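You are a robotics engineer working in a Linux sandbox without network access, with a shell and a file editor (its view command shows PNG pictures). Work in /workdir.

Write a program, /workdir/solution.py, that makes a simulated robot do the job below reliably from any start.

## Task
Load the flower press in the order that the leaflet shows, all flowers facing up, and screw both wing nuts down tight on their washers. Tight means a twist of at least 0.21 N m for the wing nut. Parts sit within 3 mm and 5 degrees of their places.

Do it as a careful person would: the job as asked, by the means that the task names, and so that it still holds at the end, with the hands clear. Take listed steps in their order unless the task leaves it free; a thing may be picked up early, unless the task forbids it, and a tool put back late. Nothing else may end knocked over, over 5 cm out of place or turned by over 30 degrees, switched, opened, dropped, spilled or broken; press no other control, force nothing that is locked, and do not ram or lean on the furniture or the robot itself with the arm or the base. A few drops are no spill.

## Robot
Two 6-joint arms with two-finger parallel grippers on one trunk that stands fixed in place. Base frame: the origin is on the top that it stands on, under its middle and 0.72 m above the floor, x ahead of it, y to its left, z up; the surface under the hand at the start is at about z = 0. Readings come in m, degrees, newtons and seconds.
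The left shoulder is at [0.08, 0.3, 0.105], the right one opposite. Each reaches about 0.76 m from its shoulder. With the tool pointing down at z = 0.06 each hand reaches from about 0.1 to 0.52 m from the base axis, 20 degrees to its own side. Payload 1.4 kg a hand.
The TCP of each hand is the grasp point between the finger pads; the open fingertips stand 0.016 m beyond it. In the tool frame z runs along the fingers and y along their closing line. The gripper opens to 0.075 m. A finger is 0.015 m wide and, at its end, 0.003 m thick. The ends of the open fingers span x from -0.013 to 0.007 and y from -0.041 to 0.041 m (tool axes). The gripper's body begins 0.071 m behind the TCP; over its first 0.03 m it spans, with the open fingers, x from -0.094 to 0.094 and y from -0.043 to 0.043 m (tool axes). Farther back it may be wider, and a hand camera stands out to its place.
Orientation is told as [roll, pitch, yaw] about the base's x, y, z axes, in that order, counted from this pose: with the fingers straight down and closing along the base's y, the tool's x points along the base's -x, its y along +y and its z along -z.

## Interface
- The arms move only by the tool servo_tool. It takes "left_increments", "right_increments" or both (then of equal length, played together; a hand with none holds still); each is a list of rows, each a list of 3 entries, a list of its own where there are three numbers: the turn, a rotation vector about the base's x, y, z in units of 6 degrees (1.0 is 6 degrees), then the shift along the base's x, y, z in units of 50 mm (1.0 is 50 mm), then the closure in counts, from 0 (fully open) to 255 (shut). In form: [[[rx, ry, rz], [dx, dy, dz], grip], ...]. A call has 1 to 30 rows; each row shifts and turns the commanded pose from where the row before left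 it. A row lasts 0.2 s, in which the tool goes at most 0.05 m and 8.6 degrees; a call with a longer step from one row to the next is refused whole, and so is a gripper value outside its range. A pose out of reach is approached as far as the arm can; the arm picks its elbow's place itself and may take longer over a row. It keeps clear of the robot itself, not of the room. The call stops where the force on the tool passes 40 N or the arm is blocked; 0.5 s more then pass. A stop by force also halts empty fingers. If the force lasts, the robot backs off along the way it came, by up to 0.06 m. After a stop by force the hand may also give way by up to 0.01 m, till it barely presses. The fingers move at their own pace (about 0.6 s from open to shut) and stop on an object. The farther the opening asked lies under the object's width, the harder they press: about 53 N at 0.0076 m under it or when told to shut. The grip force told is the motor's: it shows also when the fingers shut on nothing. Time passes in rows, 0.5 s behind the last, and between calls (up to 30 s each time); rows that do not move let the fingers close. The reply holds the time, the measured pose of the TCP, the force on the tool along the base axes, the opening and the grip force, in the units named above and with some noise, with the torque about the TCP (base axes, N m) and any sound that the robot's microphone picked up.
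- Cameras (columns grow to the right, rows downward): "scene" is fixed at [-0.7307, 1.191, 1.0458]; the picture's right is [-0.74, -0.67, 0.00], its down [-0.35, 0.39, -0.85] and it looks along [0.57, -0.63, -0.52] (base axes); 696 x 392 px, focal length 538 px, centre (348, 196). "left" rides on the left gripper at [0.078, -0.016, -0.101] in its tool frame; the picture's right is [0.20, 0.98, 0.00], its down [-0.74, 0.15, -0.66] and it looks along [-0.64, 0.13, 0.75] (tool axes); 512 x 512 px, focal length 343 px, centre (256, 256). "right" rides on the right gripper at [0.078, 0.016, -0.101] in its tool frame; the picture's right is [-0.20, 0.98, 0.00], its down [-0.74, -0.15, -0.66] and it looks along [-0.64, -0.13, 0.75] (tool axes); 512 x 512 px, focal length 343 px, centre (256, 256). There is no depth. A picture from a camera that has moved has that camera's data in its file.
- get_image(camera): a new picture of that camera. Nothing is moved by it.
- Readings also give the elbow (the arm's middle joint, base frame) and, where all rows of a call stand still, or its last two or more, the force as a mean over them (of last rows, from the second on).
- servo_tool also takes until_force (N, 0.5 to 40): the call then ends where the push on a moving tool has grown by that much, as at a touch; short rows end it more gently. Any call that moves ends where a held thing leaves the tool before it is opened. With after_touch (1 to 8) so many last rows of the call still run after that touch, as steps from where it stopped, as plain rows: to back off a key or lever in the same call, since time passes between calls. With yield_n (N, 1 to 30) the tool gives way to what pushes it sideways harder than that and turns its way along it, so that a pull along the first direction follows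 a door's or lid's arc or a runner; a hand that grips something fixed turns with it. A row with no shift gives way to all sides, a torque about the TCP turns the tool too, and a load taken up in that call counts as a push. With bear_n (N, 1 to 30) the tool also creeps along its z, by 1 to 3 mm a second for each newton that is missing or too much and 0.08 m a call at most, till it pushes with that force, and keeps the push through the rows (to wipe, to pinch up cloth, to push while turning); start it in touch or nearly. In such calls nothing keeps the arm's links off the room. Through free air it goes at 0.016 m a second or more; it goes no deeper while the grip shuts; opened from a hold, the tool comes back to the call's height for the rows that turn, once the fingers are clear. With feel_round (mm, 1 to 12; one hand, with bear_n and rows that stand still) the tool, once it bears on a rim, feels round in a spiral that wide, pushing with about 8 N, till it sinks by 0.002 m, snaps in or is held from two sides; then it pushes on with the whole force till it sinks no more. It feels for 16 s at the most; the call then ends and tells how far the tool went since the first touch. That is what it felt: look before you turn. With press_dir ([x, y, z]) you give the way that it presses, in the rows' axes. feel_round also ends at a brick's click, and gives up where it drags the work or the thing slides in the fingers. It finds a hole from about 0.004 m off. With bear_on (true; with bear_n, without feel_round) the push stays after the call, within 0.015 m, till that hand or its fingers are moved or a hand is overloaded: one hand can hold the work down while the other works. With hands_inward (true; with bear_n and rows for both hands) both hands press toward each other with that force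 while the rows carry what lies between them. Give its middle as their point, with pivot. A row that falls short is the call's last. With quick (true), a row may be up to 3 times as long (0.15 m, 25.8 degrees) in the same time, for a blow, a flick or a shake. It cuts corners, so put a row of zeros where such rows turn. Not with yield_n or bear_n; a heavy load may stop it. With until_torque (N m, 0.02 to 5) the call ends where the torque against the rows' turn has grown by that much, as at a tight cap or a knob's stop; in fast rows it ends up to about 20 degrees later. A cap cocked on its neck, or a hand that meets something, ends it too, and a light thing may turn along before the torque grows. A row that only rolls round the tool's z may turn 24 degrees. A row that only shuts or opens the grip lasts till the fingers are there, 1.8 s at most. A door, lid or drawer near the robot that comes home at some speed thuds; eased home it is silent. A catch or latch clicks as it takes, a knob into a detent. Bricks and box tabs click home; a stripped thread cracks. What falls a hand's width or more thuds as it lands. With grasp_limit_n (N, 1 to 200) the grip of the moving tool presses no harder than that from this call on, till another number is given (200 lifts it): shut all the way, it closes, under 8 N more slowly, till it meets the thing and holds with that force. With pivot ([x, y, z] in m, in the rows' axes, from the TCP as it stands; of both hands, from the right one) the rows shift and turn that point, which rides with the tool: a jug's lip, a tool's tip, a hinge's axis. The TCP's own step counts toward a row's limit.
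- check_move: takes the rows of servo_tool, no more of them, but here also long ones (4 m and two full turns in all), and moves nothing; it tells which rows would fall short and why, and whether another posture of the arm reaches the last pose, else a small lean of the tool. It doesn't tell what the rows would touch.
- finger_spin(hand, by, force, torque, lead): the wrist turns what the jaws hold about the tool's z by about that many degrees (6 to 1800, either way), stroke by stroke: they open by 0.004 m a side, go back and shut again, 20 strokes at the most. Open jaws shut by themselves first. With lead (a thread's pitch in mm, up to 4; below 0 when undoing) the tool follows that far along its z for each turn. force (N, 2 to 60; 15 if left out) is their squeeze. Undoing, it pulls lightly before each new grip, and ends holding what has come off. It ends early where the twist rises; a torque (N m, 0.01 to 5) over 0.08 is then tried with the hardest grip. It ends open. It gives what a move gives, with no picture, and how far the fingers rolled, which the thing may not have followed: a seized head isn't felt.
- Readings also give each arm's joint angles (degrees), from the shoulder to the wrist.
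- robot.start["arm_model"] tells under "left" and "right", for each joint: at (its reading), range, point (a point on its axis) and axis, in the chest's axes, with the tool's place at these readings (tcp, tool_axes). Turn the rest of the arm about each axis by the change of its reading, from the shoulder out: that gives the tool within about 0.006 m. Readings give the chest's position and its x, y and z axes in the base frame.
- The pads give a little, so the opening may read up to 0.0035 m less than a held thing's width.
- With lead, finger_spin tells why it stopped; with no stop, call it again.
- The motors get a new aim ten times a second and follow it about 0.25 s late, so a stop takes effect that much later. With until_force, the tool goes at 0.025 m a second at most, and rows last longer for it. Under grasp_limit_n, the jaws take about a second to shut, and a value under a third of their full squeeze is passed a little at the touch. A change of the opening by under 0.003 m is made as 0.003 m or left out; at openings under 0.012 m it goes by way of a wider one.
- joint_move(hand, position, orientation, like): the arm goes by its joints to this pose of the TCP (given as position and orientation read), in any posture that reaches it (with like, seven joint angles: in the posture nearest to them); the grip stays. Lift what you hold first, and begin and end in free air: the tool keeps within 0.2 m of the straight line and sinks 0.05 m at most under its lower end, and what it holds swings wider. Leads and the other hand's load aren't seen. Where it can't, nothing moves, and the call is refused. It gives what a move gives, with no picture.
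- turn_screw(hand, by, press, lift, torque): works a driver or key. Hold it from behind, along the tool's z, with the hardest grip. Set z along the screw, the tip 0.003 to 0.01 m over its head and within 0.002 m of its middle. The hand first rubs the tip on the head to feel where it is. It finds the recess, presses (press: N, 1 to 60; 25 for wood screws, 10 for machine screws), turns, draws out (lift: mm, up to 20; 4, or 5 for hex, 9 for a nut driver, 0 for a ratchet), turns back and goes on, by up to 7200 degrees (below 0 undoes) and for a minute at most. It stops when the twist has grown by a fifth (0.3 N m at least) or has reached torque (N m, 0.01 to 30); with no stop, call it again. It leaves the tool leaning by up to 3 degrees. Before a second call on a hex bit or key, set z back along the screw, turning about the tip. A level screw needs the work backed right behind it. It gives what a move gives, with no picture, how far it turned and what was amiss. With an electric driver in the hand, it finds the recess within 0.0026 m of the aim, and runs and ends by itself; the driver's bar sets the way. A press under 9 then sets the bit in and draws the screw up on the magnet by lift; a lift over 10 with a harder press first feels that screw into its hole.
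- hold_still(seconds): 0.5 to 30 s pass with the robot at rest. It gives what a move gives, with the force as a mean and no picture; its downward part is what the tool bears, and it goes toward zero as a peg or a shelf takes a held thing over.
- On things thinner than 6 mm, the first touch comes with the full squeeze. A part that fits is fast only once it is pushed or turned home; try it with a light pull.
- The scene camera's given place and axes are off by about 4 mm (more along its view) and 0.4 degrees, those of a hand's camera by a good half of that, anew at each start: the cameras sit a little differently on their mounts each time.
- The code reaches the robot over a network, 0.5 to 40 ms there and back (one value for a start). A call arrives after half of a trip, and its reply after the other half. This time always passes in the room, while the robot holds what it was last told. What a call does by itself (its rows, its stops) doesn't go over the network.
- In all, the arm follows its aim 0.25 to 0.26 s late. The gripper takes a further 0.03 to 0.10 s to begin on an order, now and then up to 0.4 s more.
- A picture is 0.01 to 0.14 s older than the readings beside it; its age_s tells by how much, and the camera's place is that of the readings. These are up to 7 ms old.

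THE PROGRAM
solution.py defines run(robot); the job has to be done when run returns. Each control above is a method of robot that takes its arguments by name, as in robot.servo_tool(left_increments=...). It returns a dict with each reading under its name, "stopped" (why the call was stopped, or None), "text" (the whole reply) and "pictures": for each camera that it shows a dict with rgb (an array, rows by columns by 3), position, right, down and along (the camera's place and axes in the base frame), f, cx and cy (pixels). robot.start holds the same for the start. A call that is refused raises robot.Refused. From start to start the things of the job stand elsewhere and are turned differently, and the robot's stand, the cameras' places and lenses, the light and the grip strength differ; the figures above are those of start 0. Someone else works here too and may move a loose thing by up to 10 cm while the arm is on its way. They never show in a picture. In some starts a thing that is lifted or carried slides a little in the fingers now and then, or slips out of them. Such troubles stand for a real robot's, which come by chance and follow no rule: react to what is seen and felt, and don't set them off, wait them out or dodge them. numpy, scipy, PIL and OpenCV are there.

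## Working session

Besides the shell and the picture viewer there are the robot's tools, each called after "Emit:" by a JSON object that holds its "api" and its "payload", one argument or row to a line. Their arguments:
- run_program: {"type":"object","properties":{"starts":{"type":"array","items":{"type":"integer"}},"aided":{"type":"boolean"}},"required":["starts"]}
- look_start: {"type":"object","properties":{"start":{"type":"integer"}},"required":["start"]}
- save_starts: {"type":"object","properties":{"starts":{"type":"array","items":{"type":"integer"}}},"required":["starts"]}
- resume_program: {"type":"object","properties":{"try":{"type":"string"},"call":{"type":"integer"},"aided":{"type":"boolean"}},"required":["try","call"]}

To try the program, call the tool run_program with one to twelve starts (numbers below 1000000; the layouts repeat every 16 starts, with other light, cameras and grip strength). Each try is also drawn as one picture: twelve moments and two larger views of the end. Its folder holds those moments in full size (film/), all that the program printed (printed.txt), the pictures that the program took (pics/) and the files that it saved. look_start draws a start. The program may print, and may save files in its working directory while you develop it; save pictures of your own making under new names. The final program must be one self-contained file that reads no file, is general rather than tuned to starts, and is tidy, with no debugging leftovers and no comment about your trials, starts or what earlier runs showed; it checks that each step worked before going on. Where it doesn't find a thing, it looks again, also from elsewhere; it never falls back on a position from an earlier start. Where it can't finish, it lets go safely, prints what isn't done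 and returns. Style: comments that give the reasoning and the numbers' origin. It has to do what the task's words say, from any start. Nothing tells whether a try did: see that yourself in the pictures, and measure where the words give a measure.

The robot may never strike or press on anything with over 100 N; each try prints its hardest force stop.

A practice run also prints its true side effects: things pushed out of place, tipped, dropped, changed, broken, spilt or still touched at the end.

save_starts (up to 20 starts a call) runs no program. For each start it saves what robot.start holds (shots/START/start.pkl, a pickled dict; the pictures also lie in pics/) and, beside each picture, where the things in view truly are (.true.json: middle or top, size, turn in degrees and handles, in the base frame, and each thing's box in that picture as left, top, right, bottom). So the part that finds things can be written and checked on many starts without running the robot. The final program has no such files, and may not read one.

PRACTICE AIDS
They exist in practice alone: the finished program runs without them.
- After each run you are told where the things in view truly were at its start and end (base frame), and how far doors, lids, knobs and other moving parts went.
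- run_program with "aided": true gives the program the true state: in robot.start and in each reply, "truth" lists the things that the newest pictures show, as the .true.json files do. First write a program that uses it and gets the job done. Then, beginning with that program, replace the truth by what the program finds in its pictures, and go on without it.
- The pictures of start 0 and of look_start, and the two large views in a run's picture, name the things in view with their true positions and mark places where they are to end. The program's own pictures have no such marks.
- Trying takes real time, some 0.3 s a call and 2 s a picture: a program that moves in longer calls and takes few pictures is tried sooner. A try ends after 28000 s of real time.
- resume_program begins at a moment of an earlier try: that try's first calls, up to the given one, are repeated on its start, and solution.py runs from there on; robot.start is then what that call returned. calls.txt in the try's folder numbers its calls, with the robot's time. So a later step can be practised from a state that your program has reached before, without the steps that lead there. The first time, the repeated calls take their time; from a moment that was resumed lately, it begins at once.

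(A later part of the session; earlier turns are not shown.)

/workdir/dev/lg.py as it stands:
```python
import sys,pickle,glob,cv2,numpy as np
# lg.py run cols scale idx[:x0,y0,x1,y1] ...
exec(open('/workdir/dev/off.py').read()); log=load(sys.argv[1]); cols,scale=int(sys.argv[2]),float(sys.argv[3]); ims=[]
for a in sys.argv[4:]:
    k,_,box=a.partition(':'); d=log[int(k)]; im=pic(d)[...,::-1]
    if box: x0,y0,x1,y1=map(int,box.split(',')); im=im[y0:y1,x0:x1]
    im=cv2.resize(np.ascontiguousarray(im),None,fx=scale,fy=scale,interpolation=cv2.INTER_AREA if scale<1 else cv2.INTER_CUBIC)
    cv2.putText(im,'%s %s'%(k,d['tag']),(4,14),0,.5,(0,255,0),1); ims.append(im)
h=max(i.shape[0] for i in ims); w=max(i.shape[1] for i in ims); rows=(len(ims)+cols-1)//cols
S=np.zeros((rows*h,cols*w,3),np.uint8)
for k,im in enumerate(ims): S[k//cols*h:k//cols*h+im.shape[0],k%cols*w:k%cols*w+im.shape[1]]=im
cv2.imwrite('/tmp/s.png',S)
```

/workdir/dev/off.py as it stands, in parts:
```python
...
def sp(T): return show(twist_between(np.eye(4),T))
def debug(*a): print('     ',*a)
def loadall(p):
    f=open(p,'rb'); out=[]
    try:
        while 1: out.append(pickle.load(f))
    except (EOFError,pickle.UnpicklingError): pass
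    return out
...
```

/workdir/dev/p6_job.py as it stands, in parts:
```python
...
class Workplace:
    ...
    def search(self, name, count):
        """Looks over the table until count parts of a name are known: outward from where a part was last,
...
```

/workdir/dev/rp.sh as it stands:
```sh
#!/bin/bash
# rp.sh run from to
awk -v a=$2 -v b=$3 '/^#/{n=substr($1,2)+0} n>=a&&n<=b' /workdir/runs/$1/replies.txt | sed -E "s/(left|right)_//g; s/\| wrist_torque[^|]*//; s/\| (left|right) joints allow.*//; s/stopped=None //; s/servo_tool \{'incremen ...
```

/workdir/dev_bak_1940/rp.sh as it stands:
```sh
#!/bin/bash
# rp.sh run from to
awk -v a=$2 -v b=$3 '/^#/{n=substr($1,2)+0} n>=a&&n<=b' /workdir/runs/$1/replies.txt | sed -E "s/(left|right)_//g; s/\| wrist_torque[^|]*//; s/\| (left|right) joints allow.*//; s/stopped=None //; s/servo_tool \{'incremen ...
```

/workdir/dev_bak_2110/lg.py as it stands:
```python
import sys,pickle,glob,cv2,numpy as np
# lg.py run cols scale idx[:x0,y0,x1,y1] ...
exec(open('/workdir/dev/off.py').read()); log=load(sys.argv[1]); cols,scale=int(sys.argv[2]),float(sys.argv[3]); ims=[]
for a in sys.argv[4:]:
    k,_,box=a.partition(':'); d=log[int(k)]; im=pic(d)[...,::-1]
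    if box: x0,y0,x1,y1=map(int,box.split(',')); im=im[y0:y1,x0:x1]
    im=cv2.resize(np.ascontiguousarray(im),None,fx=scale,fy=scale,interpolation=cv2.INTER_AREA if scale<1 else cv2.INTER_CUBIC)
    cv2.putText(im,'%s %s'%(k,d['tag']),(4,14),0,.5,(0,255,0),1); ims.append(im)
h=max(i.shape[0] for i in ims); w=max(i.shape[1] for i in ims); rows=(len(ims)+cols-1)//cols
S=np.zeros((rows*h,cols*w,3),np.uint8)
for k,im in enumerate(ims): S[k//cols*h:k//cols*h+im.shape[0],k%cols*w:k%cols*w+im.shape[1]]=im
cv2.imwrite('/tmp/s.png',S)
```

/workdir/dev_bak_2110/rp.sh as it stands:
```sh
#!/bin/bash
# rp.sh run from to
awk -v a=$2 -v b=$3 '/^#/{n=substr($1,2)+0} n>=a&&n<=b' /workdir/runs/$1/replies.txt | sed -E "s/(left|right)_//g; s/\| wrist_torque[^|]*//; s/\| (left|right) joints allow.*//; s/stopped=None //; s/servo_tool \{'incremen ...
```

Emit:
{"api": "run_program", "payload": {
  "starts": [121,122,123,124,125,126,127,128,130,135]
}}

```text
start 121: the program ran to its end; ended at 291 s after 196 calls; force stops 0; side effects: none; picture: runs/033_start121/film.png
truly, at the start (base frame, m): corrugated card pad middle [0.275, 0.195, 0.017], turned 0.0 degrees; flower blotter middle [0.275, -0.177, 0.016], turned 0.0 degrees; corrugated card pad middle [0.275, 0.277, 0.017], turned 0.0 degrees; flower blotter middle [0.275, -0.259, 0.016], turned 0.0 degrees; corrugated card pad middle [0.275, 0.359, 0.017], turned 0.0 degrees; flower blotter middle [0.275, -0.095, 0.016], turned 0.0 degrees; corrugated card pad middle [0.275, 0.441, 0.017], turned 0.0 degrees; flower press lid middle [0.275, -0.34, 0.02], turned 0.0 degrees; wing nut middle [0.116, -0.067, 0.005], turned -61.0 degrees; flower press base middle [0.275, 0.05, 0.033], turned -90.0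 degrees; project board middle [0.275, 0.05, 0.008], turned -90.0 degrees; leaflet middle [0.526, -0.034, 0.273], turned -94.0 degrees; filled resin mould middle [0.7, 0.33, 0.146], turned 90.0 degrees; yellow t-shirt middle [0.14, 0.64, 0.032], its own corners (two of the hem, then the upper outer ends) [[0.144, 0.561, 0.001], [0.141, 0.633, 0.001], [0.244, 0.679, 0.001], [0.065, 0.579, 0.001]], the middle of its top edge [0.165, 0.734, 0.002], 21% lying open; dish of teal paint middle [0.71, 0.44, 0.148], turned 90.0 degrees
truly, at the end (base frame, m): corrugated card pad middle [0.275, 0.05, 0.02], turned -90.0 degrees; flower blotter middle [0.274, 0.05, 0.023], turned -90.0 degrees; corrugated card pad middle [0.274, 0.049, 0.026], turned -90.0 degrees; flower blotter middle [0.275, -0.259, 0.016], turned 0.0 degrees; corrugated card pad middle [0.275, 0.359, 0.017], turned 0.0 degrees; flower blotter middle [0.275, 0.196, 0.016], turned 0.0 degrees; corrugated card pad middle [0.275, 0.441, 0.017], turned 0.0 degrees; flower press lid middle [0.275, -0.34, 0.02], turned 0.0 degrees; washer middle [0.19, 0.025, 0.017], turned -90.0 degrees; washer middle [0.19, -0.025, 0.017], turned -90.0 degrees; wing nut middle [0.123, 0.17, 0.005], turned -117.0 degrees; wing nut middle [0.116, -0.067, 0.005], turned -61.0 degrees; yellow t-shirt middle [0.14, 0.64, 0.032], its own corners (two of the hem, then the upper outer ends) [[0.144, 0.561, 0.001], [0.141, 0.633, 0.001], [0.244, 0.679, 0.001], [0.065, 0.579, 0.001]], the middle of its top edge [0.165, 0.734, 0.002], 21% lying open; leaflet middle [0.037, -0.403, -0.187], turned -90.0 degrees
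Trying again: the yellow lies where neither hand gets at it.
Trying again: the yellow lies where neither hand gets at it.
Trying again: the yellow lies where neither hand gets at it.
Trying again: the yellow lies where neither hand gets at it.
Trying again: the yellow lies where neither hand gets at it.
Trying again: the yellow lies where neither hand gets at it.
Not finished: laying the yellow has failed 6 times.
Still to be fitted: 2 x pad, 1 x yellow, 1 x purple, 1 x lid, 2 x washer, 2 x wing nut

start 122: the program ran to its end; ended at 1335 s after 1027 calls; force stops 4, the hardest at 62 N; side effects: none; picture: runs/033_start122/film.png
truly, at the start (base frame, m): corrugated card pad middle [0.275, 0.195, 0.017], turned 0.0 degrees; flower blotter middle [0.275, -0.177, 0.016], turned 0.0 degrees; corrugated card pad middle [0.275, 0.277, 0.017], turned 0.0 degrees; flower blotter middle [0.275, -0.259, 0.016], turned 0.0 degrees; corrugated card pad middle [0.275, 0.359, 0.017], turned 0.0 degrees; flower blotter middle [0.275, -0.095, 0.016], turned 0.0 degrees; corrugated card pad middle [0.275, 0.441, 0.017], turned 0.0 degrees; flower press lid middle [0.275, -0.34, 0.02], turned 0.0 degrees; wing nut middle [0.07, -0.048, 0.005], turned 121.0 degrees; wing nut middle [0.143, -0.013, 0.006], turned -48.0 degrees; flower press base middle [0.275, 0.05, 0.033], turned -90.0 degrees; project board middle [0.275, 0.05, 0.008], turned -90.0 degrees; leaflet middle [0.534, -0.014, 0.273], turned -94.0 degrees; filled resin mould middle [0.7, 0.33, 0.146], turned 90.0 degrees; yellow t-shirt middle [0.14, 0.64, 0.032], its own corners (two of the hem, then the upper outer ends) [[0.144, 0.561, 0.001], [0.141, 0.633, 0.001], [0.244, 0.679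, 0.001], [0.065, 0.579, 0.001]], the middle of its top edge [0.165, 0.734, 0.002], 21% lying open; dish of teal paint middle [0.71, 0.44, 0.148], turned 90.0 degrees
truly, at the end (base frame, m): corrugated card pad middle [0.275, 0.05, 0.02], turned -91.0 degrees; flower blotter middle [0.275, 0.05, 0.023], turned -91.0 degrees; corrugated card pad middle [0.275, 0.05, 0.026], turned -91.0 degrees; flower blotter middle [0.275, 0.05, 0.029], turned -91.0 degrees; corrugated card pad middle [0.275, 0.051, 0.032], turned -91.0 degrees; flower blotter middle [0.276, 0.051, 0.035], turned -90.0 degrees; corrugated card pad middle [0.276, 0.051, 0.038], turned -90.0 degrees; flower press lid middle [0.275, 0.051, 0.045], turned -90.0 degrees; washer middle [0.275, 0.133, 0.051], turned -89.0 degrees; wing nut middle [0.182, 0.091, 0.011], turned -133.0 degrees; wing nut middle [0.275, -0.033, 0.06], turned -160.0 degrees; yellow t-shirt middle [0.14, 0.64, 0.032], its own corners (two of the hem, then the upper outer ends) [[0.144, 0.561, 0.001], [0.141, 0.633, 0.001], [0.244, 0.679, 0.001], [0.065, 0.579, 0.001]], the middle of its top edge [0.165, 0.734, 0.002], 21% lying open; flower press base middle [0.275, 0.05, 0.033], turned -90.0 degrees; project board middle [0.275, 0.05, 0.008], turned -90.0 degrees
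Trying again: the wing nut is not where it was seen.
Trying again: the wing nut does not show where it was believed to be.
Trying again: the wing nut does not show where it was believed to be.
Trying again: the left arm was stopped: stopped in row 4 (left hand): the force on the tool passed its limit at 49 N (the readings are from after the stop) (hand on the robot's body); the commanded pose is now the measured one.
Trying again: the left arm was stopped: stopped in row 4 (left hand): the force on the tool passed its limit at 49 N (the readings are from after the stop) (hand on the robot's body); the commanded pose is now the measured one.
Trying again: the left arm was stopped: stopped in row 4 (left hand): the force on the tool passed its limit at 48 N (the readings are from after the stop) (hand on the robot's body); the commanded pose is now the measured one.
Not finished: screwing a wing nut on has failed 6 times.
Still to be fitted: 1 x wing nut

start 123: the program ran to its end; ended at 1169 s after 813 calls; force stops 0; side effects: none; picture: runs/033_start123/film.png
truly, at the start (base frame, m): corrugated card pad middle [0.275, 0.195, 0.017], turned 0.0 degrees; flower blotter middle [0.275, -0.177, 0.016], turned 0.0 degrees; corrugated card pad middle [0.275, 0.277, 0.017], turned 0.0 degrees; flower blotter middle [0.275, -0.259, 0.016], turned 0.0 degrees; corrugated card pad middle [0.275, 0.359, 0.017], turned 0.0 degrees; flower blotter middle [0.275, -0.095, 0.016], turned 0.0 degrees; corrugated card pad middle [0.275, 0.441, 0.017], turned 0.0 degrees; flower press lid middle [0.275, -0.34, 0.02], turned 0.0 degrees; flower press base middle [0.275, 0.05, 0.033], turned -90.0 degrees; project board middle [0.275, 0.05, 0.008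], turned -90.0 degrees; leaflet middle [0.522, -0.033, 0.273], turned -87.0 degrees; project board middle [0.085, 0.338, -0.156], turned -90.0 degrees; filled resin mould middle [0.7, 0.33, 0.146], turned 90.0 degrees; yellow t-shirt middle [0.14, 0.64, 0.032], its own corners (two of the hem, then the upper outer ends) [[0.144, 0.561, 0.001], [0.141, 0.633, 0.001], [0.244, 0.679, 0.001], [0.065, 0.579, 0.001]], the middle of its top edge [0.165, 0.734, 0.002], 21% lying open; dish of teal paint middle [0.71, 0.44, 0.148], turned 90.0 degrees
truly, at the end (base frame, m): corrugated card pad middle [0.276, 0.05, 0.02], turned -90.0 degrees; flower blotter middle [0.276, 0.05, 0.023], turned -90.0 degrees; corrugated card pad middle [0.276, 0.05, 0.026], turned -90.0 degrees; flower blotter middle [0.276, 0.05, 0.029], turned -90.0 degrees; corrugated card pad middle [0.275, 0.05, 0.032], turned -90.0 degrees; corrugated card pad middle [0.275, 0.05, 0.038], turned -91.0 degrees; flower press lid middle [0.275, 0.05, 0.045], turned -91.0 degrees; washer middle [0.275, 0.133, 0.051], turned -89.0 degrees; wing nut middle [0.276, 0.133, 0.06], turned 136.0 degrees; yellow t-shirt middle [0.14, 0.64, 0.032], its own corners (two of the hem, then the upper outer ends) [[0.144, 0.561, 0.001], [0.141, 0.633, 0.001], [0.244, 0.679, 0.001], [0.065, 0.579, 0.001]], the middle of its top edge [0.165, 0.734, 0.002], 21% lying open; project board middle [0.085, 0.338, -0.156], turned -90.0 degrees; leaflet middle [0.037, -0.403, -0.187], turned -90.0 degrees; flower press base middle [0.275, 0.05, 0.033], turned -90.0 degrees; project board middle [0.275, 0.05, 0.008], turned -90.0 degrees
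Trying again: the pad has slipped out of the left hand.
The press is loaded as the leaflet shows, and both wing nuts are tight.

start 124: the program ran to its end; ended at 1434 s after 1308 calls; force stops 0; side effects: none; picture: runs/033_start124/film.png
truly, at the start (base frame, m): corrugated card pad middle [0.275, 0.395, 0.017], turned 0.0 degrees; flower blotter middle [0.275, 0.023, 0.016], turned 0.0 degrees; corrugated card pad middle [0.275, 0.477, 0.017], turned 0.0 degrees; flower blotter middle [0.275, -0.059, 0.016], turned 0.0 degrees; corrugated card pad middle [0.275, 0.559, 0.017], turned 0.0 degrees; flower blotter middle [0.275, 0.105, 0.016], turned 0.0 degrees; corrugated card pad middle [0.275, 0.641, 0.017], turned 0.0 degrees; flower press lid middle [0.275, -0.14, 0.02], turned 0.0 degrees; washer middle [0.19, 0.225, 0.017], turned -90.0 degrees; washer middle [0.19, 0.175, 0.017], turned -90.0 degrees; wing nut middle [0.12, 0.224, 0.005], turned 137.0 degrees; wing nut middle [0.218, 0.265, 0.011], turned -92.0 degrees; flower press base middle [0.275, 0.25, 0.033], turned -90.0 degrees; project board middle [0.275, 0.25, 0.008], turned -90.0 degrees; leaflet middle [0.521, 0.223, 0.273], turned -84.0 degrees; badge shell middle [0.725, -0.28, 0.143], turned 90.0 degrees
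truly, at the end (base frame, m): corrugated card pad middle [0.276, 0.249, 0.02], turned -90.0 degrees; corrugated card pad middle [0.274, 0.249, 0.032], turned -90.0 degrees; flower press lid middle [0.274, 0.249, 0.044], turned -90.0 degrees; washer middle [0.275, 0.166, 0.05], turned -90.0 degrees; washer middle [0.275, 0.332, 0.05], turned -89.0 degrees; wing nut middle [0.12, 0.224, 0.005], turned 137.0 degrees; wing nut middle [0.218, 0.265, 0.011], turned -92.0 degrees; flower press base middle [0.275, 0.25, 0.033], turned -90.0 degrees; project board middle [0.275, 0.25, 0.008], turned -90.0 degrees; leaflet middle [0.521, 0.223, 0.273], turned -84.0 degrees; yellow t-shirt middle [0.14, 0.84, 0.032], its own corners (two of the hem, then the upper outer ends) [[0.144, 0.761, 0.001], [0.141, 0.833, 0.001], [0.244, 0.879, 0.001], [0.065, 0.779, 0.001]], the middle of its top edge [0.165, 0.934, 0.002], 21% lying open
Trying again: the wing nut lies where neither hand gets at it.
Trying again: the wing nut lies where neither hand gets at it.
Trying again: the wing nut does not show where it was believed to be.
Trying again: the wing nut lies where neither hand gets at it.
Trying again: the wing nut lies where neither hand gets at it.
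Trying again: the wing nut does not show where it was believed to be.
Not finished: screwing a wing nut on has failed 6 times.
Still to be fitted: 2 x wing nut

start 125: the program ran to its end; ended at 1234 s after 878 calls; force stops 0; side effects: none; picture: runs/033_start125/film.png
truly, at the start (base frame, m): corrugated card pad middle [0.275, 0.195, 0.017], turned 0.0 degrees; flower blotter middle [0.275, -0.177, 0.016], turned 0.0 degrees; corrugated card pad middle [0.275, 0.277, 0.017], turned 0.0 degrees; flower blotter middle [0.275, -0.259, 0.016], turned 0.0 degrees; corrugated card pad middle [0.275, 0.359, 0.017], turned 0.0 degrees; flower blotter middle [0.275, -0.095, 0.016], turned 0.0 degrees; corrugated card pad middle [0.275, 0.441, 0.017], turned 0.0 degrees; flower press lid middle [0.275, -0.34, 0.02], turned 0.0 degrees; wing nut middle [0.144, -0.041, 0.006], turned -60.0 degrees; wing nut middle [0.069, 0.044, 0.005], turned 76.0 degrees; flower press base middle [0.275, 0.05, 0.033], turned -90.0 degrees; project board middle [0.275, 0.05, 0.008], turned -90.0 degrees; leaflet middle [0.518, 0.081, 0.273], turned -85.0 degrees; filled resin mould middle [0.7, 0.33, 0.146], turned 90.0 degrees; yellow t-shirt middle [0.14, 0.64, 0.032], its own corners (two of the hem, then the upper outer ends) [[0.144, 0.561, 0.001], [0.141, 0.633, 0.001], [0.244, 0.679, 0.001], [0.065, 0.579, 0.001]], the middle of its top edge [0.165, 0.734, 0.002], 21% lying open; gift tag rack middle [0.715, -0.26, 0.147], turned 90.0 degrees
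truly, at the end (base frame, m): corrugated card pad middle [0.275, 0.05, 0.02], turned -90.0 degrees; flower blotter middle [0.275, 0.049, 0.023], turned -90.0 degrees; corrugated card pad middle [0.275, 0.049, 0.026], turned -90.0 degrees; flower blotter middle [0.275, 0.05, 0.029], turned -90.0 degrees; corrugated card pad middle [0.275, 0.05, 0.032], turned -90.0 degrees; flower blotter middle [0.274, 0.051, 0.035], turned -90.0 degrees; corrugated card pad middle [0.275, 0.051, 0.038], turned -90.0 degrees; flower press lid middle [0.275, 0.051, 0.045], turned -90.0 degrees; washer middle [0.276, 0.133, 0.05], turned -90.0 degrees; washer middle [0.275, -0.034, 0.05], turned -88.0 degrees; wing nut middle [0.275, 0.133, 0.06], turned 119.0 degrees; wing nut middle [0.274, -0.033, 0.06], turned -167.0 degrees; yellow t-shirt middle [0.14, 0.64, 0.032], its own corners (two of the hem, then the upper outer ends) [[0.144, 0.561, 0.001], [0.141, 0.633, 0.001], [0.244, 0.679, 0.001], [0.065, 0.579, 0.001]], the middle of its top edge [0.165, 0.734, 0.002], 21% lying open; leaflet middle [0.037, -0.403, -0.187], turned -90.0 degrees
The press is loaded as the leaflet shows, and both wing nuts are tight.

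start 126: the program ran to its end; ended at 1203 s after 817 calls; force stops 0; side effects: none; picture: runs/033_start126/film.png
truly, at the start (base frame, m): corrugated card pad middle [0.275, 0.195, 0.017], turned 0.0 degrees; flower blotter middle [0.275, -0.177, 0.016], turned 0.0 degrees; corrugated card pad middle [0.275, 0.277, 0.017], turned 0.0 degrees; flower blotter middle [0.275, -0.259, 0.016], turned 0.0 degrees; corrugated card pad middle [0.275, 0.359, 0.017], turned 0.0 degrees; flower blotter middle [0.275, -0.095, 0.016], turned 0.0 degrees; corrugated card pad middle [0.275, 0.441, 0.017], turned 0.0 degrees; flower press lid middle [0.275, -0.34, 0.02], turned 0.0 degrees; wing nut middle [0.213, 0.103, 0.011], turned -68.0 degrees; wing nut middle [0.144, 0.09, 0.006], turned 32.0 degrees; flower press base middle [0.275, 0.05, 0.033], turned -90.0 degrees; project board middle [0.275, 0.05, 0.008], turned -90.0 degrees; leaflet middle [0.518, 0.072, 0.273], turned -91.0 degrees; yellow t-shirt middle [0.14, 0.64, 0.032], its own corners (two of the hem, then the upper outer ends) [[0.144, 0.561, 0.001], [0.141, 0.633, 0.001], [0.244, 0.679, 0.001], [0.065, 0.579, 0.001]], the middle of its top edge [0.165, 0.734, 0.002], 21% lying open; gift tag rack middle [0.715, -0.26, 0.147], turned 90.0 degrees; round gift tag middle [0.715, -0.332, 0.154], turned 90.0 degrees
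truly, at the end (base frame, m): corrugated card pad middle [0.274, 0.05, 0.02], turned -91.0 degrees; flower blotter middle [0.276, 0.051, 0.023], turned -91.0 degrees; corrugated card pad middle [0.275, 0.05, 0.026], turned -91.0 degrees; corrugated card pad middle [0.274, 0.05, 0.032], turned -91.0 degrees; flower blotter middle [0.275, 0.05, 0.035], turned -91.0 degrees; corrugated card pad middle [0.275, 0.05, 0.038], turned -91.0 degrees; flower press lid middle [0.275, 0.05, 0.045], turned -91.0 degrees; washer middle [0.275, 0.132, 0.05], turned -91.0 degrees; washer middle [0.274, -0.033, 0.05], turned -89.0 degrees; wing nut middle [0.275, 0.133, 0.06], turned 130.0 degrees; wing nut middle [0.275, -0.033, 0.06], turned -170.0 degrees; yellow t-shirt middle [0.14, 0.64, 0.032], its own corners (two of the hem, then the upper outer ends) [[0.144, 0.561, 0.001], [0.141, 0.633, 0.001], [0.244, 0.679, 0.001], [0.065, 0.579, 0.001]], the middle of its top edge [0.165, 0.734, 0.002], 21% lying open
The press is loaded as the leaflet shows, and both wing nuts are tight.

start 127: the program ran to its end; ended at 1405 s after 968 calls; force stops 0; side effects: none; picture: runs/033_start127/film.png
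truly, at the start (base frame, m): corrugated card pad middle [0.275, 0.195, 0.017], turned 0.0 degrees; flower blotter middle [0.275, -0.177, 0.016], turned 0.0 degrees; corrugated card pad middle [0.275, 0.277, 0.017], turned 0.0 degrees; flower blotter middle [0.275, -0.259, 0.016], turned 0.0 degrees; corrugated card pad middle [0.275, 0.359, 0.017], turned 0.0 degrees; flower blotter middle [0.275, -0.095, 0.016], turned 0.0 degrees; corrugated card pad middle [0.275, 0.441, 0.017], turned 0.0 degrees; flower press lid middle [0.275, -0.34, 0.02], turned 0.0 degrees; wing nut middle [0.09, -0.006, 0.005], turned 150.0 degrees; wing nut middle [0.206, 0.098, 0.011], turned -133.0 degrees; flower press base middle [0.275, 0.05, 0.033], turned -90.0 degrees; project board middle [0.275, 0.05, 0.008], turned -90.0 degrees; leaflet middle [0.508, -0.017, 0.273], turned -87.0 degrees; yellow t-shirt middle [0.14, 0.64, 0.032], its own corners (two of the hem, then the upper outer ends) [[0.144, 0.561, 0.001], [0.141, 0.633, 0.001], [0.244, 0.679, 0.001], [0.065, 0.579, 0.001]], the middle of its top edge [0.165, 0.734, 0.002], 21% lying open; gift tag rack middle [0.715, -0.26, 0.147], turned 90.0 degrees; round gift tag middle [0.715, -0.332, 0.154], turned 90.0 degrees
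truly, at the end (base frame, m): corrugated card pad middle [0.276, 0.049, 0.02], turned -90.0 degrees; flower blotter middle [0.274, 0.05, 0.023], turned -90.0 degrees; corrugated card pad middle [0.274, 0.05, 0.026], turned -90.0 degrees; flower blotter middle [0.275, 0.049, 0.029], turned -90.0 degrees; corrugated card pad middle [0.275, 0.05, 0.032], turned -90.0 degrees; flower blotter middle [0.275, 0.05, 0.035], turned -90.0 degrees; corrugated card pad middle [0.276, 0.05, 0.038], turned -90.0 degrees; flower press lid middle [0.275, 0.05, 0.045], turned -90.0 degrees; washer middle [0.276, 0.133, 0.05], turned -113.0 degrees; washer middle [0.275, -0.033, 0.05], turned -95.0 degrees; wing nut middle [0.275, -0.033, 0.06], turned -178.0 degrees; wing nut middle [0.276, 0.133, 0.06], turned 121.0 degrees; yellow t-shirt middle [0.14, 0.64, 0.032], its own corners (two of the hem, then the upper outer ends) [[0.144, 0.561, 0.001], [0.141, 0.633, 0.001], [0.244, 0.679, 0.001], [0.065, 0.579, 0.001]], the middle of its top edge [0.165, 0.734, 0.002], 21% lying open; flower press base middle [0.275, 0.05, 0.033], turned -90.0 degrees; project board middle [0.275, 0.05, 0.008], turned -90.0 degrees
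Trying again: the pink has slipped out of the left hand.
Trying again: the pink was missed by the left hand.
The press is loaded as the leaflet shows, and both wing nuts are tight.

start 128: the program ran to its end; ended at 1212 s after 856 calls; force stops 1, the hardest at 40 N; side effects: none; picture: runs/033_start128/film.png
truly, at the start (base frame, m): corrugated card pad middle [0.275, 0.195, 0.017], turned 0.0 degrees; flower blotter middle [0.275, -0.177, 0.016], turned 0.0 degrees; corrugated card pad middle [0.275, 0.277, 0.017], turned 0.0 degrees; flower blotter middle [0.275, -0.259, 0.016], turned 0.0 degrees; corrugated card pad middle [0.275, 0.359, 0.017], turned 0.0 degrees; flower blotter middle [0.275, -0.095, 0.016], turned 0.0 degrees; corrugated card pad middle [0.275, 0.441, 0.017], turned 0.0 degrees; flower press lid middle [0.275, -0.34, 0.02], turned 0.0 degrees; flower press base middle [0.275, 0.05, 0.033], turned -90.0 degrees; project board middle [0.275, 0.05, 0.008], turned -90.0 degrees; leaflet middle [0.502, -0.057, 0.273], turned -91.0 degrees; filled resin mould middle [0.7, 0.33, 0.146], turned 90.0 degrees; yellow t-shirt middle [0.14, 0.64, 0.032], its own corners (two of the hem, then the upper outer ends) [[0.144, 0.561, 0.001], [0.141, 0.633, 0.001], [0.244, 0.679, 0.001], [0.065, 0.579, 0.001]], the middle of its top edge [0.165, 0.734, 0.002], 21% lying open; dish of teal paint middle [0.71, 0.44, 0.148], turned 90.0 degrees
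truly, at the end (base frame, m): corrugated card pad middle [0.275, 0.05, 0.02], turned -90.0 degrees; flower blotter middle [0.275, 0.05, 0.023], turned -90.0 degrees; corrugated card pad middle [0.275, 0.05, 0.026], turned -90.0 degrees; corrugated card pad middle [0.274, 0.051, 0.032], turned -90.0 degrees; flower blotter middle [0.275, 0.05, 0.035], turned -90.0 degrees; corrugated card pad middle [0.276, 0.049, 0.038], turned -90.0 degrees; flower press lid middle [0.275, 0.049, 0.045], turned -90.0 degrees; washer middle [0.275, 0.133, 0.05], turned -90.0 degrees; washer middle [0.275, -0.033, 0.05], turned -90.0 degrees; wing nut middle [0.275, -0.033, 0.06], turned 177.0 degrees; wing nut middle [0.275, 0.133, 0.06], turned 125.0 degrees; yellow t-shirt middle [0.14, 0.64, 0.032], its own corners (two of the hem, then the upper outer ends) [[0.144, 0.561, 0.001], [0.141, 0.633, 0.001], [0.244, 0.679, 0.001], [0.065, 0.579, 0.001]], the middle of its top edge [0.165, 0.734, 0.002], 21% lying open; leaflet middle [0.037, -0.403, -0.187], turned -90.0 degrees; flower press base middle [0.275, 0.05, 0.033], turned -90.0 degrees; project board middle [0.275, 0.05, 0.008], turned -90.0 degrees
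The press is loaded as the leaflet shows, and both wing nuts are tight.

start 130: the program ran to its end; ended at 938 s after 697 calls; force stops 0; side effects: none; picture: runs/033_start130/film.png
truly, at the start (base frame, m): corrugated card pad middle [0.275, 0.195, 0.017], turned 0.0 degrees; flower blotter middle [0.275, -0.177, 0.016], turned 0.0 degrees; corrugated card pad middle [0.275, 0.277, 0.017], turned 0.0 degrees; flower blotter middle [0.275, -0.259, 0.016], turned 0.0 degrees; corrugated card pad middle [0.275, 0.359, 0.017], turned 0.0 degrees; flower blotter middle [0.275, -0.095, 0.016], turned 0.0 degrees; corrugated card pad middle [0.275, 0.441, 0.017], turned 0.0 degrees; flower press lid middle [0.275, -0.34, 0.02], turned 0.0 degrees; wing nut middle [0.08, 0.009, 0.005], turned -26.0 degrees; flower press base middle [0.275, 0.05, 0.033], turned -90.0 degrees; project board middle [0.275, 0.05, 0.008], turned -90.0 degrees; leaflet middle [0.528, 0.051, 0.273], turned -83.0 degrees; project board middle [0.085, 0.338, -0.156], turned -90.0 degrees; yellow t-shirt middle [0.14, 0.64, 0.032], its own corners (two of the hem, then the upper outer ends) [[0.144, 0.561, 0.001], [0.141, 0.633, 0.001], [0.244, 0.679, 0.001], [0.065, 0.579, 0.001]], the middle of its top edge [0.165, 0.734, 0.002], 21% lying open; gift tag rack middle [0.715, -0.26, 0.147], turned 90.0 degrees; round gift tag middle [0.715, -0.26, 0.154], turned 90.0 degrees
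truly, at the end (base frame, m): corrugated card pad middle [0.276, 0.049, 0.02], turned -90.0 degrees; corrugated card pad middle [0.276, 0.049, 0.026], turned -90.0 degrees; flower blotter middle [0.275, 0.049, 0.029], turned -90.0 degrees; corrugated card pad middle [0.275, 0.049, 0.032], turned -90.0 degrees; flower blotter middle [0.275, 0.049, 0.035], turned -90.0 degrees; corrugated card pad middle [0.275, 0.049, 0.038], turned -90.0 degrees; flower press lid middle [0.276, 0.049, 0.045], turned -90.0 degrees; washer middle [0.276, 0.132, 0.051], turned -91.0 degrees; washer middle [0.274, -0.034, 0.051], turned -91.0 degrees; wing nut middle [0.275, -0.033, 0.06], turned -165.0 degrees; wing nut middle [0.08, 0.009, 0.005], turned -26.0 degrees; yellow t-shirt middle [0.14, 0.64, 0.032], its own corners (two of the hem, then the upper outer ends) [[0.144, 0.561, 0.001], [0.141, 0.633, 0.001], [0.244, 0.679, 0.001], [0.065, 0.579, 0.001]], the middle of its top edge [0.165, 0.734, 0.002], 21% lying open; project board middle [0.085, 0.338, -0.156], turned -90.0 degrees; leaflet middle [0.037, -0.403, -0.187], turned -90.0 degrees; flower press base middle [0.275, 0.05, 0.033], turned -90.0 degrees; project board middle [0.275, 0.05, 0.008], turned -90.0 degrees
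Trying again: the wing nut lies where neither hand gets at it.
Trying again: the wing nut does not show where it was believed to be.
Trying again: the wing nut does not show where it was believed to be.
Trying again: the wing nut does not show where it was believed to be.
Trying again: the wing nut does not show where it was believed to be.
Trying again: the wing nut does not show where it was believed to be.
Not finished: screwing a wing nut on has failed 6 times.
Still to be fitted: 1 x wing nut

start 135: the program ran to its end; ended at 1464 s after 1037 calls; force stops 0; side effects: fp base tipped; picture: runs/033_start135/film.png
truly, at the start (base frame, m): corrugated card pad middle [0.275, 0.195, 0.017], turned 0.0 degrees; flower blotter middle [0.275, -0.177, 0.016], turned 0.0 degrees; corrugated card pad middle [0.275, 0.277, 0.017], turned 0.0 degrees; flower blotter middle [0.275, -0.259, 0.016], turned 0.0 degrees; corrugated card pad middle [0.275, 0.359, 0.017], turned 0.0 degrees; flower blotter middle [0.275, -0.095, 0.016], turned 0.0 degrees; corrugated card pad middle [0.275, 0.441, 0.017], turned 0.0 degrees; flower press lid middle [0.275, -0.34, 0.02], turned 0.0 degrees; washer middle [0.19, 0.025, 0.017], turned -90.0 degrees; washer middle [0.19, -0.025, 0.017], turned -90.0 degrees; wing nut middle [0.121, -0.071, 0.005], turned 115.0 degrees; flower press base middle [0.275, 0.05, 0.033], turned -90.0 degrees; project board middle [0.275, 0.05, 0.008], turned -90.0 degrees; leaflet middle [0.509, 0.02, 0.273], turned -94.0 degrees; filled resin mould middle [0.7, 0.33, 0.146], turned 90.0 degrees; yellow t-shirt middle [0.14, 0.64, 0.032], its own corners (two of the hem, then the upper outer ends) [[0.144, 0.561, 0.001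], [0.141, 0.633, 0.001], [0.244, 0.679, 0.001], [0.065, 0.579, 0.001]], the middle of its top edge [0.165, 0.734, 0.002], 21% lying open
truly, at the end (base frame, m): corrugated card pad middle [0.276, 0.057, 0.041], turned -82.0 degrees; flower blotter middle [0.279, 0.057, 0.042], turned -81.0 degrees; corrugated card pad middle [0.281, 0.058, 0.041], turned -81.0 degrees; flower blotter middle [0.284, 0.058, 0.041], turned -81.0 degrees; corrugated card pad middle [0.287, 0.058, 0.041], turned -81.0 degrees; flower blotter middle [0.29, 0.06, 0.041], turned -81.0 degrees; corrugated card pad middle [0.293, 0.059, 0.041], turned -81.0 degrees; flower press lid middle [0.3, 0.061, 0.041], turned -81.0 degrees; washer middle [0.293, 0.144, 0.04], turned -82.0 degrees; washer middle [0.318, -0.02, 0.04], turned -82.0 degrees; wing nut middle [0.303, 0.145, 0.04], turned 98.0 degrees; wing nut middle [0.327, -0.019, 0.04], turned 106.0 degrees; yellow t-shirt middle [0.14, 0.64, 0.032], its own corners (two of the hem, then the upper outer ends) [[0.144, 0.561, 0.001], [0.141, 0.633, 0.001], [0.244, 0.679, 0.001], [0.065, 0.579, 0.001]], the middle of its top edge [0.165, 0.734, 0.002], 21% lying open; leaflet middle [0.037, -0.403, -0.187], turned -90.0 degrees; flower press base middle [0.288, 0.059, 0.041], turned -82.0 degrees
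Trying again: the wing nut has slipped out of the left hand.
Trying again: a move of the left arm was refused: row 1 steps farther than a row can; nothing moved.
Trying again: the wing nut has slipped out of the left hand.
Trying again: the wing nut does not show where it was believed to be.
Trying again: the wing nut does not show where it was believed to be.
Trying again: the wing nut does not show where it was believed to be.
Trying again: the wing nut does not show where it was believed to be.
Not finished: screwing a wing nut on has failed 6 times.
Still to be fitted: 1 x wing nut
```

```bash
cd /workdir/dev; grep -n "RECOVER" ../runs/033_start135/debug.txt | cut -c1-120; awk '/checkpoint nut/{f=1} f' ../runs/033_start135/debug.txt | grep -v "note \|look " | cut -c1-210 | sed 's/  */ /g' | awk '/RECOVER/{n++} n<3' | tail -n 22
```

```text
221:[103 #444] RECOVER the wing nut has slipped out of the left hand
359:[162 #903] RECOVER a move of the left arm was refused: row 1 steps farther than a row can; nothing moved
372:[170 #929] RECOVER the wing nut has slipped out of the left hand
376:[174 #940] RECOVER the wing nut does not show where it was believed to be
381:[183 #969] RECOVER the wing nut does not show where it was believed to be
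385:[188 #985] RECOVER the wing nut does not show where it was believed to be
397:[201 #1033] RECOVER the wing nut does not show where it was believed to be
[161 #884] twist -98 -0.02 2.6 0.0139 [-4.59 3.15 1.71]
[161 #886] twist -102 -0.02 2.1 0.0139 [-4.92 3.02 1.91]
[161 #888] twist -106 -0.02 2.2 0.0139 [-5.48 2.92 1.98]
[161 #890] twist -110 -0.01 3.4 0.0139 [-5.26 4.06 1.95]
[161 #892] twist -114 -0.03 2.8 0.0139 [-5.24 4.57 1.68]
[161 #894] twist -118 -0.02 2.3 0.0139 [-5.42 3.97 1.78]
[161 #896] twist -122 0.0 2.8 0.0139 [-5.32 4.71 1.62]
[162 #901] on bolt 50.5 100 0.47 expected (np.float64(50.5), 91) 0.33
[162 #903] RECOVER a move of the left arm was refused: row 1 steps farther than a row can; nothing moved
[163 #906] on bolt 56.6 72 0.22 expected (np.float64(50.5), 100) 0.33
[166 #916] study 2 [(11, 0.55), (11, 0.39)] [ 7.25 83.36 57.76] 109
[166 #916] studied 0 0 1.2361138517729409
[166 #917] grip left wing nut True 0 19 [ 8.1 83.66 80. ] 17
[167 #919] hover wing nut [ 0.75 0.65 105.2 7.29 83.16 59.04] 0.44 [-0.08 0.85 -4.27 0.04 -0.2 0.04] [-0.1 -0.48 -1.1 0.07 0.15 -1.41] [-5.4 3. -2.2]
[168 #922] down wing nut [ 2.62 2.76 106.57 7.36 82.32 59.05] 0.38 [-0.45 2.38 1.4 0.07 -0.84 0.02] [-0.04 -0.09 -0.86 -0.17 -1.09 0.32] [-5.2 4.3 -1.6]
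[168 #923] closed 0.0313 51.7 [-5.8 4.2 0.3]
[169 #924] gripped [ 0.04 0.05 0.46 0.1 0.42 -0.02] 0.46 [-128.43 -125.6 0.55 0.02 0.53 21.13]
[170 #927] track [ -0.38 -2.15 85.4 1.33 159.43 74.96] slip [-1.81 -1.35 0.95 -0.17 -0.63 0.99] 0.52 0.33
[170 #929] RECOVER the wing nut has slipped out of the left hand
[171 #931] on bolt 58.6 104 0.31 expected (np.float64(50.5), 100) 0.0
[173 #937] study 2 [] [ 24.1 157.72 21.64] 75
[174 #940] study 3 [] [ 24.1 157.72 21.64] 75
```

```bash
cd /workdir/dev; awk '/checkpoint nut/{f=1} f' ../runs/033_start135/debug.txt | grep -v "note \|look \|grip\|hover\|down\|closed\|stud\|track" | sed 's/np.float64//g; s/  */ /g; s/stopped in row/row/; s/(left hand)//; s/; the commanded.*measured one//' | cut -c1-170 | awk '/RECOVER/{n++} n<1' > /tmp/o.txt; grep -c . /tmp/o.txt; grep -v "twist" /tmp/o.txt | tail -n 24 | cut -c1-190;  grep "twist" /tmp/o.txt | awk 'NR%5==1' | head -n 14; ./rp.sh 033_start135 901 904 200; grep -o "[^|]*refused[^|]*" ../runs/033_start135/replies.txt | head -2
```

```text
51
[150 #748] stroke -23 -111 None [-0.06 -0.01 0.13] 1.3 0.015 [ 3.8 -3.8 -0.1]
[151 #753] on bolt 56.0 -81 0.53 expected ((55.9), -78) 0.55
[151 #758] stroke 81 -110 None [-0.04 -0.03 0.11] 0.9 0.015 [ 2. -3.5 0.7]
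[152 #763] on bolt 56.5 99 0.41 expected ((55.5), 103) 0.49
[152 #769] stroke 81 -110 None [-0.01 -0.04 0.08] 2.0 0.0153 [ 3.8 -3.9 1.4]
[153 #774] on bolt 56.1 -78 0.56 expected ((56.0), -77) 0.48
[153 #779] stroke 84 -111 None [-0.02 0.05 0.05] 0.9 0.015 [ 4.1 -2.8 1.2]
[154 #784] on bolt 55.7 102 0.49 expected ((55.6), 102) 0.46
[154 #788] stroke 84 -110 None [ 0.02 -0.06 0.11] 1.1 0.015 [ 2. -3.2 3. ]
[155 #793] on bolt 54.2 -78 0.51 expected ((55.2), -77) 0.5
[155 #800] stroke 84 -111 None [ 0.04 -0.05 0.11] 1.2 0.015 [ 4. -4.8 1.5]
[156 #805] on bolt 53.5 99 0.52 expected ((53.7), 102) 0.45
[156 #810] stroke 81 -110 None [0.02 0.06 0.08] 0.9 0.015 [ 4.2 -4.1 2.5]
[157 #815] on bolt 53.0 -79 0.52 expected ((53.0), -77) 0.47
[157 #819] stroke 83 -110 None [ 0.01 -0.03 0.13] 1.1 0.0153 [2.1 0. 1.1]
[158 #824] on bolt 53.2 101 0.35 expected ((52.5), 103) 0.44
[158 #830] stroke 83 -111 None [ 0.01 -0.11 0.1 ] 0.5 0.015 [-1.2 -0.1 -1. ]
[159 #835] on bolt 52.6 102 0.42 expected ((52.7), -78) 0.4
[159 #840] stroke 84 -110 None [0. 0. 0.11] 1.2 0.0153 [ 2.5 -1.5 1.5]
[160 #845] on bolt 52.2 106 0.4 expected ((52.1), -77) 0.42
[160 #851] stroke 84 -111 None [ 0.07 -0.05 0.11] 0.8 0.0153 [ 3.9 -4.5 0. ]
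[161 #856] on bolt 51.1 -80 0.46 expected ((51.7), -78) 0.44
[161 #860] stroke 82 -50 row 20 : the torque grew by the amount asked [-0.03 0.06 -0.05] 2.5 0.0153 [ 4.9 -3.5 1. ]
[162 #901] on bolt 50.5 100 0.47 expected ((50.5), 91) 0.33
[161 #860] twist -50 -0.16 2.5 0.0153 [ 0.54 -0.6 0.07]
[161 #870] twist -70 -0.06 0.1 0.0146 [-0.37 0.48 -0.94]
[161 #880] twist -90 0.24 12.3 0.0156 [-2.93 1.67 1.96]
[161 #890] twist -110 -0.01 3.4 0.0139 [-5.26 4.06 1.95]
#901 get_image {'camera': 'left'} 
#902 ([0.64, -0.69, 8.2, -0.49, 0.09, 1.31], 4, 0)} t: 1282.5 | p: [0.2762, 0.1392, 0.0705] | o: [4.1, -2.4, 79.4] | force: [2.6, -1.3, 0.5] | w: 0.0748 | ff: 0.1 | j: [28.3, 1.5, 0.0, 115.3, 67.8, 91
#903 ([0.0, 0.0, 0.0, 0.0, 0.0, 0.0], 1, 204), 'grasp_limit_n': 200} stopped='stopped in row 1 (left hand): the held thing left the tool; the commanded pose is now the measured one' t: 1284.2 | p: [0.
#904 ([-0.02, -0.02, -0.04, -0.95, 0.51, 22.21], 3, 204)} t: 1286.0 | p: [0.2776, 0.1429, 0.0914] | o: [4.1, -3.5, 83.3] | force: [0.5, 0.2, -3.0] | w: 0.0153 | ff: 0.0 | j: [28.2, 0.3, 0.0, 111.6, 73
```

```bash
cd /workdir/dev; grep "twist" /tmp/o.txt | sed -n 6,15p; ./rp.sh 033_start135 897 900 260 | cut -c1-260;  ./rp.sh 033_start135 903 903 420 | cut -c180-420; python3 lg.py 033_start135 3 1.3 161:110,60,400,290 162:110,60,400,290 163:110,60,400,290; python3 - <<'E'
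exec(open('/workdir/dev/off.py').read())
for m in loadall('/workdir/runs/033_start135/moves.pkl'):
    if m['n']==903 and m['by'].startswith(('fol','stro')) or m['n']==903: print(m['by'],m['count'],sp(m['before'][0]),sp(m['before'][1]),sp(m['aims'][-1]))
E
```

```text
[161 #870] twist -70 -0.06 0.1 0.0146 [-0.37 0.48 -0.94]
[161 #872] twist -74 -0.04 0.1 0.015 [-0.78 0.8 0.34]
[161 #874] twist -78 0.04 4.0 0.0153 [-1.21 0.78 0.37]
[161 #876] twist -82 0.18 8.6 0.0163 [-1.58 0.6 0.67]
[161 #878] twist -86 0.26 12.5 0.0156 [-1.84 1.14 1.71]
[161 #880] twist -90 0.24 12.3 0.0156 [-2.93 1.67 1.96]
[161 #882] twist -94 0.1 1.9 0.0136 [-4.16 2.12 2.25]
[161 #884] twist -98 -0.02 2.6 0.0139 [-4.59 3.15 1.71]
[161 #886] twist -102 -0.02 2.1 0.0139 [-4.92 3.02 1.91]
[161 #888] twist -106 -0.02 2.2 0.0139 [-5.48 2.92 1.98]
#897 ([0.0, 0.0, 0.0, 0.0, 0.0, 0.0], 1, 0)} t: 1272.6 | p: [0.2611, 0.1654, 0.0826] | o: [-11.0, 2.7, -123.4] | force: [-5.3, -2.4, 14.8] | mean force: [-4.33, -1.05, 12.87] | w: 0.0741 | ff: 0.1 | j: [44.4, 5.7, 0.0, 109.8, 75.7, 90.5, -78.6] 
#898 ([1.1, -1.09, 2.3, -21.98, 19.84, 22.24], 3, 0)} t: 1273.8 | p: [0.2629, 0.1639, 0.0959] | o: [-4.2, 2.9, -123.1] | force: [3.7, -3.1, 1.2] | w: 0.0748 | ff: 0.0 | j: [45.3, -0.3, 0.0, 112.3, 72.7, 92.0, -77.6] 
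#899 ([3.72, -4.97, 194.07, 11.32, -25.67, -4.16], 27, 0)} t: 1279.7 | p: [0.2746, 0.1411, 0.0919] | o: [4.8, -1.7, 70.3] | force: [4.9, -2.0, 0.8] | w: 0.0748 | ff: 0.0 | j: [27.8, 2.0, 0.0, 110.1, 73.0, 91.0, 98.2] 
#900 ([-0.06, -0.65, 0.05, 2.83, -1.25, -23.31], 4, 0)} t: 1281.1 | p: [0.2743, 0.1401, 0.0698] | o: [4.9, -1.8, 71.4] | force: [0.5, 1.6, 2.4] | w: 0.0748 | ff: 0.1 | j: [28.1, 2.9, 0.0, 114.2, 68.1, 91.0, 99.6] 
e' t: 1284.2 | p: [0.2779, 0.1416, 0.0712] | o: [4.4, -3.4, 84.7] | force: [-0.6, -0.3, 2.9] | mean force: [1.59, 0.07, 2.15] | w: 0.0133 | ff: 45.8 | j: [28.2, 1.3, 0.0, 115.2, 68.8, 91.4, 113.1] 
set_opening/fork_stroke 1 [ 115.1  -137.03   -7.36  276.58  138.87   70.49] [ 114.49 -137.7    -7.33  276.2   139.2    70.5 ] [ 115.1  -137.03   -7.36  276.58  138.87   70.49]
follow/stroke 28 [ 120.96 -132.4    -8.68  277.9   141.6    71.2 ] [ 120.96 -132.4    -8.68  277.9   141.6    71.2 ] [-146.36  -96.34   -0.28  285.04  147.43   75.65]
```

View /tmp/s.png

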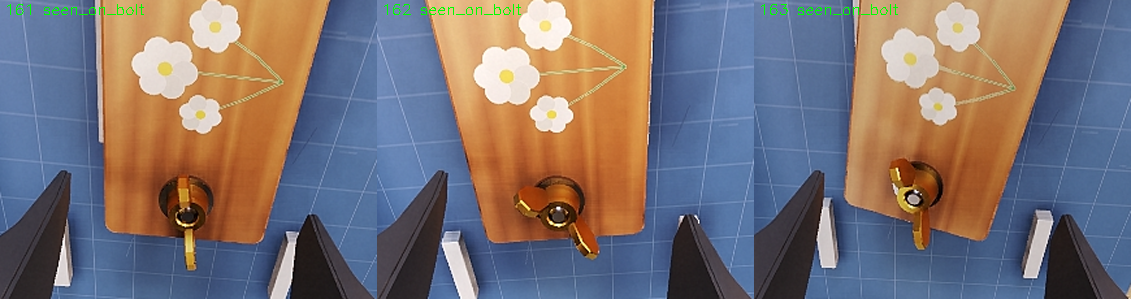

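```bash
cat > /tmp/h.py <<'E'
import re,glob,numpy as np
np.set_printoptions(linewidth=220,suppress=True,precision=1)
for f in sorted(glob.glob('/workdir/runs/03[23]*/debug.txt')):
    ev=[];hand=''
    for l in open(f):
        if '] start ' in l: hand=l.split()[3][0]
        if '] stroke ' in l: ev.append((hand,[]))
        m=re.search(r'twist (-?\d+) (-?[\d.]+) ([\d.]+) ([\d.]+) \[(.*)\]',l)
        if m: ev[-1][1].append([float(m[k]) for k in (1,2,3,4)]+list(map(float,m[5].split())))
    out=[]
    for hand,e in ev:
        if not e: continue
        e=np.array(e); k=(e[:,1]+e[:,2]/40).argmax()
        if e[k,1]+e[k,2]/40<.3: continue
        out.append('%d@%d %.2f/%.2f off%.1f up%.1f%s'%(len(e),e[k,0],e[k,1],e[k,2]/40,np.hypot(*e[k,4:6]),e[k,6],'' if k==len(e)-1 else ' SLIP%d'%(len(e)-1-k)))
    if out: print(f.split('/')[3][9:],' | '.join(out))
E
python3 /tmp/h.py
```

```text
113 10@-24 0.41/0.33 off0.8 up0.9 | 4@-58 0.17/0.25 off4.0 up1.2 | 10@-83 0.38/0.34 off1.0 up0.5 | 3@-84 0.35/0.39 off0.9 up0.5
114 11@-21 0.41/0.38 off0.6 up0.8
115 8@-20 0.32/0.41 off4.3 up0.5 | 5@-22 0.40/0.33 off0.7 up-0.1 | 11@-85 0.36/0.36 off0.9 up1.0 | 8@-106 0.46/0.44 off1.7 up0.0 | 4@-28 0.37/0.36 off0.4 up0.2
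122 9@-19 0.36/0.42 off0.5 up0.4
123 10@-28 0.42/0.34 off1.2 up1.1 | 7@-78 0.36/0.39 off1.2 up1.0 | 4@-83 0.37/0.42 off1.9 up0.2 | 4@-37 0.31/0.43 off2.2 up-0.1
125 10@-26 0.40/0.34 off0.8 up0.9 | 12@-90 0.41/0.34 off0.5 up0.8 | 6@-102 0.40/0.40 off0.6 up-0.0 | 4@-32 0.36/0.44 off0.7 up0.2
126 11@-25 0.36/0.40 off0.3 up0.8 | 10@-85 0.36/0.40 off1.3 up1.5 | 4@-90 0.38/0.40 off0.3 up0.1 | 4@-35 0.40/0.53 off2.1 up0.2
127 9@-24 0.41/0.34 off0.3 up-0.0 | 10@-83 0.37/0.22 off3.0 up2.4 SLIP1 | 4@-84 0.36/0.45 off1.8 up-0.0 | 6@-97 0.32/0.42 off0.8 up0.2 | 6@-41 0.34/0.43 off2.4 up-0.4
128 14@-19 0.14/0.20 off3.4 up2.3 SLIP11 | 9@-45 0.34/0.43 off2.3 up-1.3 | 11@-91 0.40/0.42 off0.8 up1.3 | 4@-96 0.36/0.45 off1.3 up-0.1 | 4@-52 0.29/0.55 off1.3 up-0.4
130 9@-25 0.40/0.34 off0.7 up1.2
135 12@-36 0.40/0.49 off1.5 up-0.9 | 19@-86 0.26/0.31 off2.2 up1.7 SLIP9
```

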